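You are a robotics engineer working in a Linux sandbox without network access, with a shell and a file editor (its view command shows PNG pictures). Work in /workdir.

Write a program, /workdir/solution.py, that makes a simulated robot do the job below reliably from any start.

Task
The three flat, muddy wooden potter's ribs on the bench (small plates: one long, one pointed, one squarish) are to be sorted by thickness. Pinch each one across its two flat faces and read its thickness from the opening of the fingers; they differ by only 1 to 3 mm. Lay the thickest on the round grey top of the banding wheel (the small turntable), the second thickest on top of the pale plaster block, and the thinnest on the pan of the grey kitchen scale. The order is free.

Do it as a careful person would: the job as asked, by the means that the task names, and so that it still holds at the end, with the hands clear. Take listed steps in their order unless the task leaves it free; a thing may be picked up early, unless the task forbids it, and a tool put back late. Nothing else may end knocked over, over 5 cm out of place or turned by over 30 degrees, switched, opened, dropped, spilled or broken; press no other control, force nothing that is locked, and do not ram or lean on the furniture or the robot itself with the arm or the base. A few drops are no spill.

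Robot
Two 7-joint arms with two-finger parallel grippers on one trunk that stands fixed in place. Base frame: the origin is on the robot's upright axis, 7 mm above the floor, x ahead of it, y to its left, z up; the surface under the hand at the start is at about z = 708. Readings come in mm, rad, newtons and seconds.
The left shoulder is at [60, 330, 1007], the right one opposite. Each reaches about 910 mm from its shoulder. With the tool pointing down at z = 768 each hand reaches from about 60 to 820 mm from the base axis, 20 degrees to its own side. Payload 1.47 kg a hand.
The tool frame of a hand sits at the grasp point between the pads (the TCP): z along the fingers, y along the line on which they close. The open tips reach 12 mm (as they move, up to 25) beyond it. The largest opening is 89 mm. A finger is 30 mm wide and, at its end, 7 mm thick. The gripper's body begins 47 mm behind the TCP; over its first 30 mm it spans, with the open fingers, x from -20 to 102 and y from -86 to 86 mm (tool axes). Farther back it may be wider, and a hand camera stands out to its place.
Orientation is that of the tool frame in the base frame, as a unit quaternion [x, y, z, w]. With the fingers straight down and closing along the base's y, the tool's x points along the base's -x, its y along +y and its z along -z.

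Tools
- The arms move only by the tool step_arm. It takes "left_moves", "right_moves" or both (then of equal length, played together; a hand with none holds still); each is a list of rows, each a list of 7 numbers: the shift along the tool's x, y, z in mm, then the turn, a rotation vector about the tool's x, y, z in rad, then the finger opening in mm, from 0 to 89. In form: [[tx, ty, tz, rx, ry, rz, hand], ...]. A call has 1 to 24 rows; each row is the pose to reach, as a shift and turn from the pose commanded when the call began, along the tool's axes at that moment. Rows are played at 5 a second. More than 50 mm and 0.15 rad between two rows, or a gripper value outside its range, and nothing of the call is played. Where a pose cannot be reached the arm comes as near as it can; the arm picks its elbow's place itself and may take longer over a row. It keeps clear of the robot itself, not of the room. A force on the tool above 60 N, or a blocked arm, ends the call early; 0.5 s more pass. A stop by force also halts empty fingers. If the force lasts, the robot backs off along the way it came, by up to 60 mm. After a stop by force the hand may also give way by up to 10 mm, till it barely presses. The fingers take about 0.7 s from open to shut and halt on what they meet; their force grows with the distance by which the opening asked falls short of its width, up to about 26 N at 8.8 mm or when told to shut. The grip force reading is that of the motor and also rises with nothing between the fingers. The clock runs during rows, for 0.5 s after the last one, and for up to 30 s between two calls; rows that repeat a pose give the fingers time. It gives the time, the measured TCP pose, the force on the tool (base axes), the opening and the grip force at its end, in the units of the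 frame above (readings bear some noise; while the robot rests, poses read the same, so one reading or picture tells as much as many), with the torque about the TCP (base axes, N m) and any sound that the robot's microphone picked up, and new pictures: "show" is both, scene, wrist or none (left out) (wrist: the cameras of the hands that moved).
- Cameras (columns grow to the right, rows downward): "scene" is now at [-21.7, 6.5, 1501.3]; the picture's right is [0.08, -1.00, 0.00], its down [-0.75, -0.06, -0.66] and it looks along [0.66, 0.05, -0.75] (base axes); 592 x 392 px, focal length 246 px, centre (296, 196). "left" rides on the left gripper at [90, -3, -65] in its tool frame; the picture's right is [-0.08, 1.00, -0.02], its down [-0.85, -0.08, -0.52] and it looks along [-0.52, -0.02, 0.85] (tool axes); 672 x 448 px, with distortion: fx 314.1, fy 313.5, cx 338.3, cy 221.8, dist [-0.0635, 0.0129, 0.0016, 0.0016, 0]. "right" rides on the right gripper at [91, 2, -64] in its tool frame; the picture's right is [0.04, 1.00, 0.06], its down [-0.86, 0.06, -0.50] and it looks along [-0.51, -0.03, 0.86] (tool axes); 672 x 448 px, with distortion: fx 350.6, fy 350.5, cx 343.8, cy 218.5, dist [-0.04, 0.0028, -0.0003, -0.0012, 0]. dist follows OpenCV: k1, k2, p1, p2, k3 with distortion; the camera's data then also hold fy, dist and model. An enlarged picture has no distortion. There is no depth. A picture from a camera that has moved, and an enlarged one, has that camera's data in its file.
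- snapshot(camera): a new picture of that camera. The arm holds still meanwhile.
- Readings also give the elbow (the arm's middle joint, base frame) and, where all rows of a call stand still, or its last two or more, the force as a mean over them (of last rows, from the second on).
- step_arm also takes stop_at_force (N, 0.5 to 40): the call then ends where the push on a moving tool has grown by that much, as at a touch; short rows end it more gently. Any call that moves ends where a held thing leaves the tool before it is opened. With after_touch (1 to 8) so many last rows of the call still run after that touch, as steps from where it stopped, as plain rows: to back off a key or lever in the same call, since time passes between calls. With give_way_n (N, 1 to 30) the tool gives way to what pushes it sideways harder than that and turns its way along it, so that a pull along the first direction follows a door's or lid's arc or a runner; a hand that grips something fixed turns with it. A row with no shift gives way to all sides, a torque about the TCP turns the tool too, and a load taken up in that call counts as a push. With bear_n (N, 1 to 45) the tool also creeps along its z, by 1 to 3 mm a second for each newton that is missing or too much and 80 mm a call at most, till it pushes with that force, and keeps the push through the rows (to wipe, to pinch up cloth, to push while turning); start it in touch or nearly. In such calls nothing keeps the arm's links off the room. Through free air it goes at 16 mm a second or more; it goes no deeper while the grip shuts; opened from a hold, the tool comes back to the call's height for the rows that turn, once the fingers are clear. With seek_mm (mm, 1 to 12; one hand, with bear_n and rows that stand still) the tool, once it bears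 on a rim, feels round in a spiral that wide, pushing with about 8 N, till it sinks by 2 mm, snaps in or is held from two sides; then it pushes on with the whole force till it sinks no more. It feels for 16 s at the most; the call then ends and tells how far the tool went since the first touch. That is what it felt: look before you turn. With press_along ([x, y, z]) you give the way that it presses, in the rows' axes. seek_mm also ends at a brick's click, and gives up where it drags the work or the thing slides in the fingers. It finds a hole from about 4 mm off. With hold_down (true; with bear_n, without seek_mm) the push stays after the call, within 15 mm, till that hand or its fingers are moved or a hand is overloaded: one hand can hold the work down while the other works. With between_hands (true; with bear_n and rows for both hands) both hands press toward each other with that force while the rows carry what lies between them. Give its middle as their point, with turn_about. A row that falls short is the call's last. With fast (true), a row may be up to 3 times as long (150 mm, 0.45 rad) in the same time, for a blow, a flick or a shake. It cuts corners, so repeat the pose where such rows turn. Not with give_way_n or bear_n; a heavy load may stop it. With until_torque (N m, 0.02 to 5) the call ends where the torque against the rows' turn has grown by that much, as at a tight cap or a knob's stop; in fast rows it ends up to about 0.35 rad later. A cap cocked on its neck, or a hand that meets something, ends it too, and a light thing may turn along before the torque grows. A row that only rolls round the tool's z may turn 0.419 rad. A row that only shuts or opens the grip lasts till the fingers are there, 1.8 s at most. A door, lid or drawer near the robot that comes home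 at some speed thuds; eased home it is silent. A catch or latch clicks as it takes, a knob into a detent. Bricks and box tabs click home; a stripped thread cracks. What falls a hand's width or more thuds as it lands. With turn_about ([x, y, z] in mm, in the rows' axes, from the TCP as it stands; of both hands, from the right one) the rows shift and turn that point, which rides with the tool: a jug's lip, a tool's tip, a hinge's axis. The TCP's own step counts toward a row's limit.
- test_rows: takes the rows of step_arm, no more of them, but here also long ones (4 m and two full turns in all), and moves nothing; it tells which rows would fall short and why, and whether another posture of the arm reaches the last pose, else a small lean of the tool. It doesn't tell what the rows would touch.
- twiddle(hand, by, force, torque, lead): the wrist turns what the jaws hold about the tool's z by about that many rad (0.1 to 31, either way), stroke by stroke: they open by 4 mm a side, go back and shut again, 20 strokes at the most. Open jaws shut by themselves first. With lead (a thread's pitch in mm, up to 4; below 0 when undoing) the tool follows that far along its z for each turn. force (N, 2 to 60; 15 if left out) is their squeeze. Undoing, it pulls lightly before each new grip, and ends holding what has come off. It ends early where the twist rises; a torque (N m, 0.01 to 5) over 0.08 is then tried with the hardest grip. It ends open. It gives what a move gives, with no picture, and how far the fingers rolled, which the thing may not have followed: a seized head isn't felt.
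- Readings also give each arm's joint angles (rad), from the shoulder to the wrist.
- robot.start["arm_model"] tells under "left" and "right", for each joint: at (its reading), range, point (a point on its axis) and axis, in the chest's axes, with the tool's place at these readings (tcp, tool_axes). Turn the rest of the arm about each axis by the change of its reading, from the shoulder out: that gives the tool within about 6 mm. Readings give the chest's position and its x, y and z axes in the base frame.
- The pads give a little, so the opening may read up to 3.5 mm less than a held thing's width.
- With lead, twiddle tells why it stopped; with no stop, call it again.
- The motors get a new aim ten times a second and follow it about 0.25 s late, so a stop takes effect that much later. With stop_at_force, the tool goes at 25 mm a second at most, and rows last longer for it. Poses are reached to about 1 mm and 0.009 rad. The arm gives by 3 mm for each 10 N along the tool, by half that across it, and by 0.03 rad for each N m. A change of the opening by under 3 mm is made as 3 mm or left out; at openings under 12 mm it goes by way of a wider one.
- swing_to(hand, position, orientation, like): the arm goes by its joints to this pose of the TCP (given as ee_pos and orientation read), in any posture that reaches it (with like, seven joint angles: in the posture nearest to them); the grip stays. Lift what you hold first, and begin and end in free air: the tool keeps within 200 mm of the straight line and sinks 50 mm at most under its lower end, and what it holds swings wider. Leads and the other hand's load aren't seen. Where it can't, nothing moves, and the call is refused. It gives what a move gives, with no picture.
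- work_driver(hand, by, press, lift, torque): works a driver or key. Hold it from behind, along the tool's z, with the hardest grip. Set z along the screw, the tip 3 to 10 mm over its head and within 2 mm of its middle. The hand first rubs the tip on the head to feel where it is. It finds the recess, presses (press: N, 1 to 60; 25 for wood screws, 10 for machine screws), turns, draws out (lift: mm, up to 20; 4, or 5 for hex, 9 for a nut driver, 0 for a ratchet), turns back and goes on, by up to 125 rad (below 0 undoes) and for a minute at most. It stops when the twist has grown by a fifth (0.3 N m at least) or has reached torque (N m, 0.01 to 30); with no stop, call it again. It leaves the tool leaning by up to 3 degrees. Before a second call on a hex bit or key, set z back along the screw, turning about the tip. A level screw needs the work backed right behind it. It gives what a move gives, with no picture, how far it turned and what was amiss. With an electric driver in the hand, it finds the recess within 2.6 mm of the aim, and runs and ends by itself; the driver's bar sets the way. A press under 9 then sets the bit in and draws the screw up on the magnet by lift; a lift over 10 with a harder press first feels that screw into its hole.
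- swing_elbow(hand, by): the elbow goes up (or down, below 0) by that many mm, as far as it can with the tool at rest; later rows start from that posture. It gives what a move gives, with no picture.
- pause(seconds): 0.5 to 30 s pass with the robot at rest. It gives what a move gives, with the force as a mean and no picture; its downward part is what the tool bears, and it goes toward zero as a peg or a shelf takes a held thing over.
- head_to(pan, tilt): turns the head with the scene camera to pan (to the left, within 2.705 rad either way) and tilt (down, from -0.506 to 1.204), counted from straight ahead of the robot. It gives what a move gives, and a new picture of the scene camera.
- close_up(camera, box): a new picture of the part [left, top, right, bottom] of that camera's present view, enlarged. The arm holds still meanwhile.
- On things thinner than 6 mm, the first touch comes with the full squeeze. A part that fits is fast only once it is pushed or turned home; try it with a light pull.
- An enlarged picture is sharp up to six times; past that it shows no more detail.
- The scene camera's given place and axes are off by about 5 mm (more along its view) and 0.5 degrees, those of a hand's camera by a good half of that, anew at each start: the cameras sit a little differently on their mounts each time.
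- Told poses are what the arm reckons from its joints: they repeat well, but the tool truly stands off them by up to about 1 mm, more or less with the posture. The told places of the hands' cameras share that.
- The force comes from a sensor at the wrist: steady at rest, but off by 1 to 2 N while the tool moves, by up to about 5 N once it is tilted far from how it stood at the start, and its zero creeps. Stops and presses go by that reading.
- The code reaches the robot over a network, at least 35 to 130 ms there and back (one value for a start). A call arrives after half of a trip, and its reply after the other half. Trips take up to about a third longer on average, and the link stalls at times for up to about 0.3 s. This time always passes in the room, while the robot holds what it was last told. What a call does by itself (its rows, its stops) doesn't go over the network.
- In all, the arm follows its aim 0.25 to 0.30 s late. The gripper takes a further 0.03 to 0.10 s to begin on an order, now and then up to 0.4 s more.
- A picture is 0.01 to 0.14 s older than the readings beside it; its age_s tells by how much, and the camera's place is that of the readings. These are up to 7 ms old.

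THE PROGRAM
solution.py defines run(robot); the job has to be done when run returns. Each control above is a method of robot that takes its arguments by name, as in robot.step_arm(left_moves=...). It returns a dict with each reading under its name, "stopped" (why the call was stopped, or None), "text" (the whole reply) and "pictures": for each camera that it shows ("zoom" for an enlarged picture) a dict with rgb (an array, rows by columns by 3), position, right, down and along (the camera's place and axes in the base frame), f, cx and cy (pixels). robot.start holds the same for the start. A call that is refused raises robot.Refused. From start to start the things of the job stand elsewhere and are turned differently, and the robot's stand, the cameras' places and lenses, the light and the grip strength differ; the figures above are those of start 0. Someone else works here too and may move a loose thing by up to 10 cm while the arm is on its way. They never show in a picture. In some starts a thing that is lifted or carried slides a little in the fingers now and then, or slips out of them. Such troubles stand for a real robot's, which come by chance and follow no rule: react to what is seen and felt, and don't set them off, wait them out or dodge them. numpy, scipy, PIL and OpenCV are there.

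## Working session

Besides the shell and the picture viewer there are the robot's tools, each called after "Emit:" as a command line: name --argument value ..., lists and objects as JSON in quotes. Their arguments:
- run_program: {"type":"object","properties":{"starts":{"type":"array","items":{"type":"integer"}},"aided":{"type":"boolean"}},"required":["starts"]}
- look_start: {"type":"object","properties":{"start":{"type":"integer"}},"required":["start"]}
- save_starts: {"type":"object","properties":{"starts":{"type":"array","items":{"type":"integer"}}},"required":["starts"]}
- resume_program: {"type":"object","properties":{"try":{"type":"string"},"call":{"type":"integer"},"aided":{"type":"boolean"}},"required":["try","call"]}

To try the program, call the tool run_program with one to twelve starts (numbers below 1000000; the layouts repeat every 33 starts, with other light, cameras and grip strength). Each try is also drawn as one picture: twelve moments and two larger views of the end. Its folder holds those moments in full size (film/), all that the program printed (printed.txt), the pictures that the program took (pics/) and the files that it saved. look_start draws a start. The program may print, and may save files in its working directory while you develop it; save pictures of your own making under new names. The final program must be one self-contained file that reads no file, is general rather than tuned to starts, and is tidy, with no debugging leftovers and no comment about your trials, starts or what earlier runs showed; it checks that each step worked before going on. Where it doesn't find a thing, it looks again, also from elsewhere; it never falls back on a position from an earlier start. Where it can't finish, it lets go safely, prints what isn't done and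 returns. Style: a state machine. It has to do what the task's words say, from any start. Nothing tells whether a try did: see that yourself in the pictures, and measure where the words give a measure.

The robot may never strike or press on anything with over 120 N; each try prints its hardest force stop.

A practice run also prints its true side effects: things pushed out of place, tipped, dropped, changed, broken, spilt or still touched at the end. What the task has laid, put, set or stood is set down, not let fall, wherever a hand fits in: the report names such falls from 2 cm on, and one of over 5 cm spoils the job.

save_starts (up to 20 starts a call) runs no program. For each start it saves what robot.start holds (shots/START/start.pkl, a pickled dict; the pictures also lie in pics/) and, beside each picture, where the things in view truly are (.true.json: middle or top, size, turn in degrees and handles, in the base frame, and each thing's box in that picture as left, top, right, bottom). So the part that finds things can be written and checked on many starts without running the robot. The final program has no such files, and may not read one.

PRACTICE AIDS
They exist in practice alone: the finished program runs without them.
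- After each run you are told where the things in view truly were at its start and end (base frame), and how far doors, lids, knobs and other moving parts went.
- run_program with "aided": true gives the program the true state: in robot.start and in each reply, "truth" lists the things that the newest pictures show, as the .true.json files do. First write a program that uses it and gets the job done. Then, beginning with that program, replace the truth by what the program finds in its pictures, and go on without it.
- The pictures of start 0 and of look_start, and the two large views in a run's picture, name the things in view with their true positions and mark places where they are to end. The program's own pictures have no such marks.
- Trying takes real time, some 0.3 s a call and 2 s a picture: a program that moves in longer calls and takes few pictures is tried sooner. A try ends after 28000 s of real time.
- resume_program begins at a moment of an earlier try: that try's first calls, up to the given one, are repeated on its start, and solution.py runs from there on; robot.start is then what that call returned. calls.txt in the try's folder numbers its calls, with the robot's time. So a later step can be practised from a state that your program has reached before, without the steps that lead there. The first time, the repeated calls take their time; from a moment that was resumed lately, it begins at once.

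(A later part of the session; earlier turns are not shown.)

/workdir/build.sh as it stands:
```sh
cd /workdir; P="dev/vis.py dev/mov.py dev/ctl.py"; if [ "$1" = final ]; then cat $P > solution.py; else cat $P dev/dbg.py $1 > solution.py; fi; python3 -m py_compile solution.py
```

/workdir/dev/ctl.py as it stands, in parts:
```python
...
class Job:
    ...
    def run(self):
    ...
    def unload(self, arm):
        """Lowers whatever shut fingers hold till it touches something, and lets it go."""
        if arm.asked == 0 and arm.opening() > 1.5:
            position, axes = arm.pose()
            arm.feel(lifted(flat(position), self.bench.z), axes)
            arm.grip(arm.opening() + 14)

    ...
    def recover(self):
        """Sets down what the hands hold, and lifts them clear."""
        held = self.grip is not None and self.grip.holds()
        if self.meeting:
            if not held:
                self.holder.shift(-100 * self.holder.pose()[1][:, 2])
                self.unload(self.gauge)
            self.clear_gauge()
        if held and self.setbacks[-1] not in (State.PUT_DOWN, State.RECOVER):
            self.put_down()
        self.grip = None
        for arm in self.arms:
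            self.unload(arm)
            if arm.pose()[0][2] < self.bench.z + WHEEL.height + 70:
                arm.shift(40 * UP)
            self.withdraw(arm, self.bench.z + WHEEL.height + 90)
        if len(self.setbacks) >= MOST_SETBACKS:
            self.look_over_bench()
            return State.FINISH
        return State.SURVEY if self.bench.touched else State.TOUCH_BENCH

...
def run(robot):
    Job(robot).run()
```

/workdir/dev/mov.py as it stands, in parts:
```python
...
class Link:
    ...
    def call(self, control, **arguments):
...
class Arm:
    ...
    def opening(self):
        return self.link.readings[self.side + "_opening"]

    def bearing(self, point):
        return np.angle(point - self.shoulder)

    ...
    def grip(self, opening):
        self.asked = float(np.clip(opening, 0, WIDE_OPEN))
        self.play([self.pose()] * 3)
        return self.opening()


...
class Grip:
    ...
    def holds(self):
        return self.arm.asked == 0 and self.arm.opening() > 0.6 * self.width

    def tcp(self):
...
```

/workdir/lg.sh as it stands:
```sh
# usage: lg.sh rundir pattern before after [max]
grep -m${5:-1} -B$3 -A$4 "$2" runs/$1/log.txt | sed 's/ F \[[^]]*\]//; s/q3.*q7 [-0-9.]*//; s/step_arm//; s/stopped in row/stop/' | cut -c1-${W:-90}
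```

Emit:
run_program --starts '[1,2,3,5]' --aided true

```text
start 1: the program ran to its end; ended at 360 s after 216 calls; force stops 0; side effects: none; picture: runs/009_start1/film.png
truly, at the start (base frame, mm): long wooden rib middle [429.0, 199.0, 728.0], turned 88.0 degrees; banding wheel top [753.0, 81.0, 805.0], turned -105.0 degrees; pointed wooden rib middle [428.0, 47.0, 727.0], turned 171.0 degrees; plaster block middle [403.0, -361.0, 741.0], turned -76.0 degrees; square wooden rib middle [305.0, -119.0, 727.0], turned 135.0 degrees; kitchen scale pan top [659.0, -280.0, 742.0], turned -85.0 degrees; kitchen scale tare button middle [560.0, -343.0, 743.0], slid to -0.0 (shut 0.0, open 2.0); kitchen scale middle [641.0, -281.0, 733.0], turned -85.0 degrees; red glaze brush middle [621.0, -436.0, 731.0], turned -15.0 degrees; black slip brush middle [606.0, -498.0, 731.0], turned 1.0 degrees; calliper leg middle [557.0, 5.0, 732.0], turned to 0.0 degrees (shut 0.0, open 70.0); blue jar lid middle [860.0, -421.0, 823.0], turned -90.0 degrees; lid callipers middle [598.0, -11.0, 727.0], turned -89.0 degrees; banding wheel top middle [753.0, 81.0, 797.0], turned to -0.0 degrees (shut 0.0, open 360.0); blue glaze jar middle [860.0, -421.0, 776.0], turned -90.0 degrees; middle-sized clay ball middle [662.0, 308.0, 755.0]
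truly, at the end (base frame, mm): long wooden rib middle [752.0, 86.0, 809.0], turned 139.0 degrees; banding wheel top [753.0, 81.0, 805.0], turned -105.0 degrees; pointed wooden rib middle [404.0, -363.0, 761.0], turned 90.0 degrees; plaster block middle [403.0, -361.0, 741.0], turned -76.0 degrees; square wooden rib middle [652.0, -278.0, 745.0], turned -153.0 degrees; kitchen scale pan top [659.0, -280.0, 742.0], turned -85.0 degrees; wet clay dab middle [609.0, 611.0, 737.0]; black slip brush middle [606.0, -498.0, 731.0], turned 1.0 degrees
truly, parts that move: kitchen scale tare button slides from 0 (shut) to 2 (open) mm: -0 at the start, -0 to -0 on the way, -0 at the end; calliper leg turns from 0 (shut) to 70 (open) degrees: 0 at the start, 0 to 0 on the way, 0 at the end; banding wheel top turns from 0 (shut) to 360 (open) degrees: -0 at the start, -0.1 to -0 on the way, -0.1 at the end; top bench drawer slides from 0 (shut) to 360 (open) mm: 0 at the start, 0 to 0 on the way, 0 at the end; left cupboard door turns from 0 (shut) to 100 (open) degrees: 0 at the start, 0 to 0 on the way, 0 at the end; middle bench drawer slides from 0 (shut) to 360 (open) mm: -0 at the start, -0 to -0 on the way, -0 at the end; water bottle trigger turns from 0 (shut) to 20 (open) degrees: -0 at the start, -0 to -0 on the way, -0 at the end
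Across the long rib the fingers read 8.0 mm.
Across the pointed rib the fingers read 6.1 mm.
Across the squarish rib the fingers read 5.2 mm.
The long rib lies on the banding wheel.
The pointed rib lies on the plaster block.
The squarish rib lies on the kitchen scale.

start 2: the program ran to its end; ended at 404 s after 253 calls; force stops 0; side effects: none; picture: runs/009_start2/film.png
truly, at the start (base frame, mm): long wooden rib middle [491.0, 250.0, 723.0], turned 125.0 degrees; banding wheel top [793.0, 128.0, 800.0], turned -91.0 degrees; pointed wooden rib middle [427.0, 39.0, 722.0], turned -6.0 degrees; plaster block middle [381.0, -402.0, 736.0], turned -76.0 degrees; square wooden rib middle [342.0, -115.0, 722.0], turned -64.0 degrees; kitchen scale pan top [692.0, -206.0, 737.0], turned -98.0 degrees; kitchen scale tare button middle [582.0, -246.0, 738.0], slid to -0.0 (shut 0.0, open 2.0); calliper leg middle [535.0, 64.0, 728.0], turned to 0.0 degrees (shut 0.0, open 70.0); lid callipers middle [577.0, 78.0, 722.0], turned -50.0 degrees; kitchen scale middle [675.0, -204.0, 728.0], turned -98.0 degrees; red glaze brush middle [686.0, -359.0, 726.0], turned 3.0 degrees; black slip brush middle [657.0, -444.0, 726.0], turned 3.0 degrees; middle-sized clay ball middle [694.0, 363.0, 750.0]; banding wheel top middle [793.0, 128.0, 792.0], turned to -0.0 degrees (shut 0.0, open 360.0); top bench drawer middle [520.0, 249.0, 579.0], slid to 0.0 (shut 0.0, open 360.0)
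truly, at the end (base frame, mm): long wooden rib middle [799.0, 122.0, 804.0], turned -35.0 degrees; banding wheel top [793.0, 128.0, 800.0], turned -92.0 degrees; pointed wooden rib middle [383.0, -406.0, 756.0], turned -86.0 degrees; plaster block middle [381.0, -402.0, 736.0], turned -76.0 degrees; square wooden rib middle [684.0, -206.0, 740.0], turned -148.0 degrees; kitchen scale pan top [692.0, -206.0, 737.0], turned -98.0 degrees
truly, parts that move: kitchen scale tare button slides from 0 (shut) to 2 (open) mm: -0 at the start, -0 to -0 on the way, -0 at the end; calliper leg turns from 0 (shut) to 70 (open) degrees: 0 at the start, 0 to 0 on the way, 0 at the end; banding wheel top turns from 0 (shut) to 360 (open) degrees: -0 at the start, -0.4 to -0 on the way, -0.4 at the end; top bench drawer slides from 0 (shut) to 360 (open) mm: 0 at the start, 0 to 0 on the way, 0 at the end; left cupboard door turns from 0 (shut) to 100 (open) degrees: 0 at the start, 0 to 0 on the way, 0 at the end; middle bench drawer slides from 0 (shut) to 360 (open) mm: 0 at the start, 0 to 0 on the way, 0 at the end; right cupboard door turns from 0 (shut) to 100 (open) degrees: 0 at the start, 0 to 0 on the way, 0 at the end
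PICK: the long rib is not where it was
Across the pointed rib the fingers read 5.9 mm.
Across the squarish rib the fingers read 5.2 mm.
Across the long rib the fingers read 8.0 mm.
PUT_DOWN: stopped in row 3 (left hand): the held thing left the tool; the commanded pose is now the measured one
PICK: stopped in row 3 (right hand): the held thing left the tool; the commanded pose is now the measured one
The long rib lies on the banding wheel.
The pointed rib lies on the plaster block.
The squarish rib lies on the kitchen scale.

start 3: the program ran to its end; ended at 331 s after 211 calls; force stops 0; side effects: none; picture: runs/009_start3/film.png
truly, at the start (base frame, mm): long wooden rib middle [413.0, 395.0, 710.0], turned -120.0 degrees; banding wheel top [709.0, 190.0, 787.0], turned -91.0 degrees; pointed wooden rib middle [329.0, 245.0, 709.0], turned 97.0 degrees; plaster block middle [630.0, -215.0, 723.0], turned -59.0 degrees; square wooden rib middle [300.0, 94.0, 709.0], turned 12.0 degrees; kitchen scale pan top [653.0, -15.0, 724.0], turned -67.0 degrees; middle-sized clay ball middle [580.0, 411.0, 737.0]; kitchen scale tare button middle [579.0, -106.0, 726.0], slid to -0.0 (shut 0.0, open 2.0); calliper leg middle [489.0, 261.0, 715.0], turned to 0.0 degrees (shut 0.0, open 70.0); lid callipers middle [521.0, 231.0, 709.0], turned -111.0 degrees; kitchen scale middle [637.0, -22.0, 715.0], turned -67.0 degrees; small clay ball middle [700.0, 396.0, 734.0]; muddy round sponge middle [516.0, 634.0, 718.0]; banding wheel top middle [709.0, 190.0, 779.0], turned to -0.0 degrees (shut 0.0, open 360.0); small clay lump middle [635.0, 600.0, 720.0]; dry clay scrap middle [631.0, 625.0, 712.0], turned -112.0 degrees
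truly, at the end (base frame, mm): long wooden rib middle [712.0, 193.0, 791.0], turned 146.0 degrees; banding wheel top [709.0, 190.0, 787.0], turned -91.0 degrees; pointed wooden rib middle [635.0, -214.0, 743.0], turned 111.0 degrees; plaster block middle [630.0, -215.0, 723.0], turned -59.0 degrees; square wooden rib middle [657.0, -14.0, 727.0], turned 49.0 degrees; kitchen scale pan top [653.0, -15.0, 724.0], turned -67.0 degrees; wet clay dab middle [478.0, 701.0, 719.0]; muddy round sponge middle [516.0, 634.0, 718.0]; middle-sized clay ball middle [580.0, 411.0, 737.0]
truly, parts that move: kitchen scale tare button slides from 0 (shut) to 2 (open) mm: -0 at the start, -0 to -0 on the way, -0 at the end; calliper leg turns from 0 (shut) to 70 (open) degrees: 0 at the start, 0 to 0 on the way, 0 at the end; banding wheel top turns from 0 (shut) to 360 (open) degrees: -0 at the start, -0 to 0.4 on the way, 0.4 at the end; top bench drawer slides from 0 (shut) to 360 (open) mm: 0 at the start, 0 to 0 on the way, 0 at the end; left cupboard door turns from 0 (shut) to 100 (open) degrees: 0 at the start, 0 to 0 on the way, 0 at the end; middle bench drawer slides from 0 (shut) to 360 (open) mm: 0 at the start, 0 to 0 on the way, 0 at the end
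Across the long rib the fingers read 8.1 mm.
Across the pointed rib the fingers read 5.9 mm.
Across the squarish rib the fingers read 5.3 mm.
The long rib lies on the banding wheel.
The pointed rib lies on the plaster block.
The squarish rib lies on the kitchen scale.

start 5: the program ran to its end; ended at 446 s after 293 calls; force stops 0; side effects: none; picture: runs/009_start5/film.png
truly, at the start (base frame, mm): long wooden rib middle [495.0, 199.0, 720.0], turned -4.0 degrees; banding wheel top [772.0, 176.0, 797.0], turned -94.0 degrees; pointed wooden rib middle [408.0, 54.0, 719.0], turned 82.0 degrees; plaster block middle [499.0, -258.0, 733.0], turned -8.0 degrees; square wooden rib middle [392.0, -134.0, 718.0], turned 27.0 degrees; kitchen scale pan top [699.0, -196.0, 734.0], turned -73.0 degrees; kitchen scale tare button middle [615.0, -278.0, 735.0], slid to -0.0 (shut 0.0, open 2.0); kitchen scale middle [682.0, -201.0, 725.0], turned -73.0 degrees; black slip brush middle [642.0, -413.0, 722.0], turned -27.0 degrees; red glaze brush middle [717.0, -358.0, 722.0], turned -13.0 degrees; calliper leg middle [594.0, 51.0, 724.0], turned to 0.0 degrees (shut 0.0, open 70.0); middle-sized clay ball middle [654.0, 388.0, 747.0]; banding wheel top middle [772.0, 176.0, 789.0], turned to -0.0 degrees (shut 0.0, open 360.0); lid callipers middle [623.0, 18.0, 719.0], turned -116.0 degrees
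truly, at the end (base frame, mm): long wooden rib middle [778.0, 172.0, 801.0], turned -32.0 degrees; banding wheel top [772.0, 176.0, 797.0], turned -94.0 degrees; pointed wooden rib middle [506.0, -247.0, 753.0], turned -19.0 degrees; plaster block middle [499.0, -258.0, 733.0], turned -8.0 degrees; square wooden rib middle [698.0, -198.0, 736.0], turned 28.0 degrees; kitchen scale pan top [699.0, -196.0, 734.0], turned -73.0 degrees; wet clay dab middle [576.0, 686.0, 729.0]; muddy round sponge middle [609.0, 616.0, 727.0]
truly, parts that move: kitchen scale tare button slides from 0 (shut) to 2 (open) mm: -0 at the start, -0 to -0 on the way, -0 at the end; calliper leg turns from 0 (shut) to 70 (open) degrees: 0 at the start, 0 to 0 on the way, 0 at the end; banding wheel top turns from 0 (shut) to 360 (open) degrees: -0 at the start, -0.2 to -0 on the way, -0.2 at the end; top bench drawer slides from 0 (shut) to 360 (open) mm: 0 at the start, 0 to 0 on the way, 0 at the end; middle bench drawer slides from 0 (shut) to 360 (open) mm: -0 at the start, -0 to -0 on the way, -0 at the end; left cupboard door turns from 0 (shut) to 100 (open) degrees: 0 at the start, 0 to 0 on the way, 0 at the end
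PICK: the long rib is not where it was
Across the pointed rib the fingers read 6.0 mm.
Across the squarish rib the fingers read 5.2 mm.
MEASURE: too little of the long rib stands out of the fingers
RECOVER: stopped in row 1 (left hand): the held thing left the tool; the commanded pose is now the measured one
MEASURE: stopped in row 7 (left hand): the held thing left the tool; the commanded pose is now the measured one
MEASURE: stopped in row 6 (left hand): the held thing left the tool; the commanded pose is now the measured one
Across the long rib the fingers read 8.0 mm.
The long rib lies on the banding wheel.
The pointed rib lies on the plaster block.
The squarish rib lies on the kitchen scale.
```

```bash
cd /workdir && grep -h share runs/009*/log.txt; sh lg.sh 009_start5 "too little" 16 6; cd dev; python3 - <<'EOF'
import re,subprocess
L=open('/workdir/runs/009_start5/log.txt').read()
v=re.findall(r'find v(\d+) r12 ',L)
w=re.findall(r'find v(\d+) r30 [^\n]*\n!! SETBACK too',L)
subprocess.run(['python3','rv.py']+[f'009_start5:{i}' for i in v+w])
EOF
```

```text
    find v18 r12 bandi(760.9,79.9) yaw1 sz0.95 lv-81 s0.41  share 0.54 -> 0.77
    find v25 r12 plast(410.8,-364.7) yaw-77 sz1.02 lv-34 s0.36  share 0.51 -> 0.71
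    find v32 r12 kitch(660.9,-283.8) yaw5 sz1.01 lv-18 s0.23 next 0.05 share 0.34 -> 0.68
    find v22 r12 bandi(802.8,125.9) yaw2 sz0.95 lv-81 s0.38  share 0.54 -> 0.70
    find v33 r12 kitch(694.6,-207.5) yaw-8 sz1.00 lv-18 s0.27 next 0.06 share 0.37 -> 0.74
    find v40 r12 plast(388.5,-403.2) yaw-76 sz0.99 lv-34 s0.31 next 0.11 share 0.52 -> 0.59
    find v18 r12 bandi(716.3,191.4) yaw1 sz0.99 lv-81 s0.41  share 0.51 -> 0.79
    find v25 r12 plast(637.0,-213.4) yaw-59 sz1.02 lv-34 s0.34 next 0.12 share 0.49 -> 0.68
    find v32 r12 kitch(656.7,-14.4) yaw23 sz1.02 lv-18 s0.21 next 0.06 share 0.27 -> 0.77
    find v33 r12 bandi(782.3,178.5) yaw1 sz0.96 lv-81 s0.37  share 0.53 -> 0.70
    find v40 r12 plast(501.4,-259.9) yaw-8 sz0.98 lv-34 s0.37  share 0.49 -> 0.74
    find v47 r12 kitch(703.7,-199.1) yaw17 sz0.97 lv-18 s0.26 next 0.17 share 0.35 -> 0.73
== pick long rib ('left', 0.0) bench 716.2 cpu 18
  #104 171.3 swing_to l [511.3, 139.9, 860.5] op 88.8 g 0.0   
    find v12 r60 long (499.5,147.8) yaw-6 sz1.05 lv0 s0.81 next 0.29 
  #106 173.5  l [498.9, 150.1, 811.5] op 42.4 g 0.1   
  #107 175.9  l [499.7, 148.5, 765.9] op 42.4 g 0.0   
    find v13 r30 long (498.8,147.3) yaw-5 sz1.06 lv0 s0.75 next 0.47 
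  #109 176.9  l [498.5, 148.6, 760.6] op 42.4 g 0.0   
  #110 179.5  l [498.6, 148.6, 740.0] op 42.4 g 0.2  stop 10 (left hand): the force on the
  #111 180.3  l [498.8, 148.6, 741.1] op 42.4 g 0.0   
  #112 181.8  l [498.8, 148.6, 741.2] op 33.6 g 24.8   
     TRUE long w [503.0, 147.0, 720.0] -5.0 0
  #113 183.0  l [498.2, 148.7, 766.3] op 33.6 g 0.1   
     TRUE long w [497.0, 143.0, 724.0] -3.0 5
     TRUE long w [496.0, 143.0, 722.0] -4.0 2
    find v14 r30 long (13.9,-2.4) yaw-18 sz0.91 lv0 s0.49 next 0.39 
== measure long rib ('left', 0.0) bench 716.2 cpu 18
!! SETBACK too little of the long rib stands out of the fingers
== recover long rib ('left', 0.0) bench 716.2 cpu 18
== put_down long rib ('left', 0.0) bench 716.2 cpu 18
  #115 183.9  l [498.5, 148.4, 769.6] op 0.0 g 20.4  stop 1 (left hand): the held thing le
     TRUE long w [496.0, 143.0, 720.0] -5.0 0
!! SETBACK stop 1 (left hand): the held thing left the tool; the commanded pose is now the
!! SETBACK stop 1 (left hand): the held thing left the tool; the commanded pose is now the
```

View /workdir/a.png

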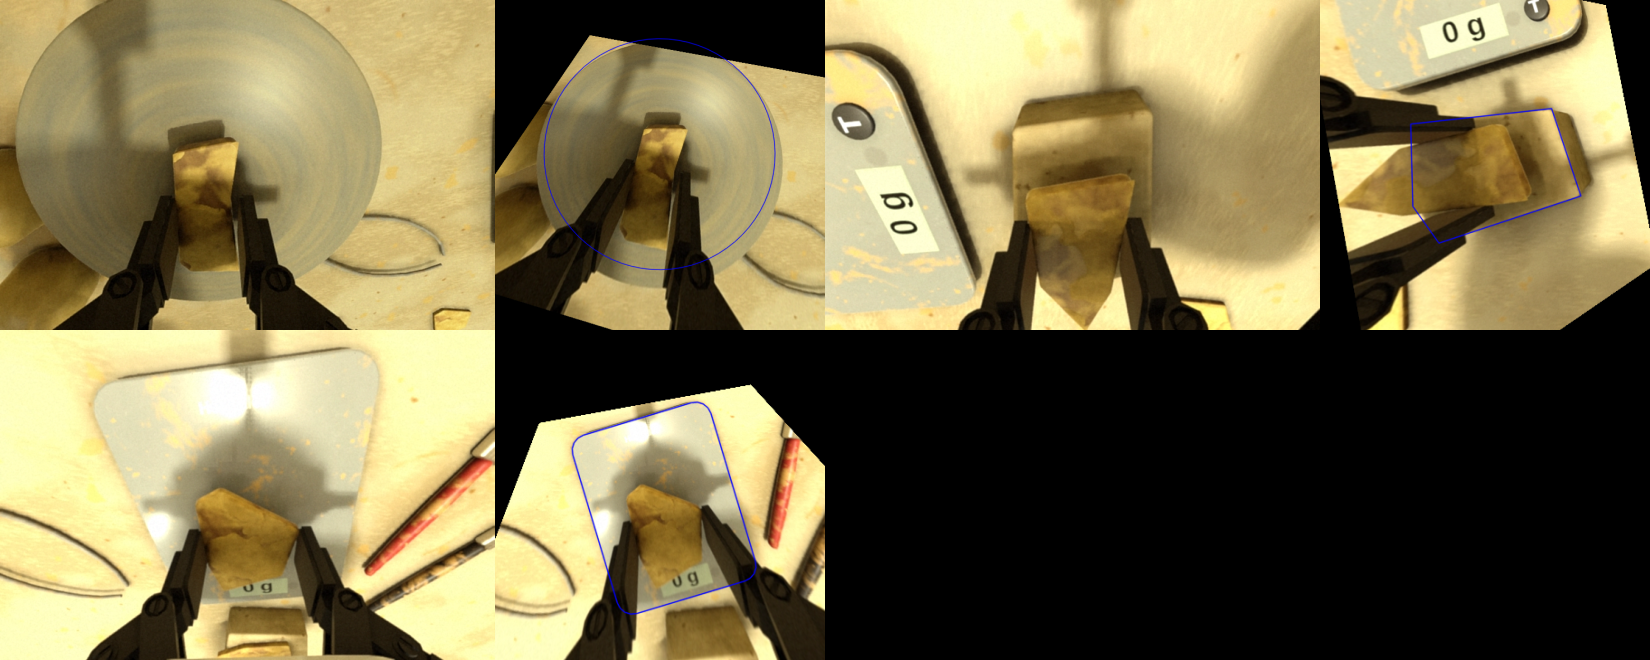

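```bash
cd /workdir && python3 - <<'EOF'
m=open('dev/mov.py').read()
m=m.replace('''        return self.arm.asked == 0 and self.arm.opening() > 0.6 * self.width
''','''        return self.arm.squeezes() and self.arm.opening() > 0.6 * self.width
''')
m=m.replace('''    def bearing(self, point):''','''    def squeezes(self):
        """Whether the fingers are shut on something."""
        force = self.link.readings[self.side + "_grip_force"]
        return self.asked == 0 and self.opening() > 1.5 and force > 5

    def bearing(self, point):''')
open('dev/mov.py','w').write(m)
c=open('dev/ctl.py').read()
c=c.replace("        if arm.asked == 0 and arm.opening() > 1.5:\n","        if arm.squeezes():\n")
c=c.replace('''        held = self.grip is not None and self.grip.holds()
''','''        self.link.call("pause", seconds=0.5)  # for new readings
        held = self.grip is not None and self.grip.holds()
''')
open('dev/ctl.py','w').write(c)
EOF
sh build.sh
```

```text
(no output)
```

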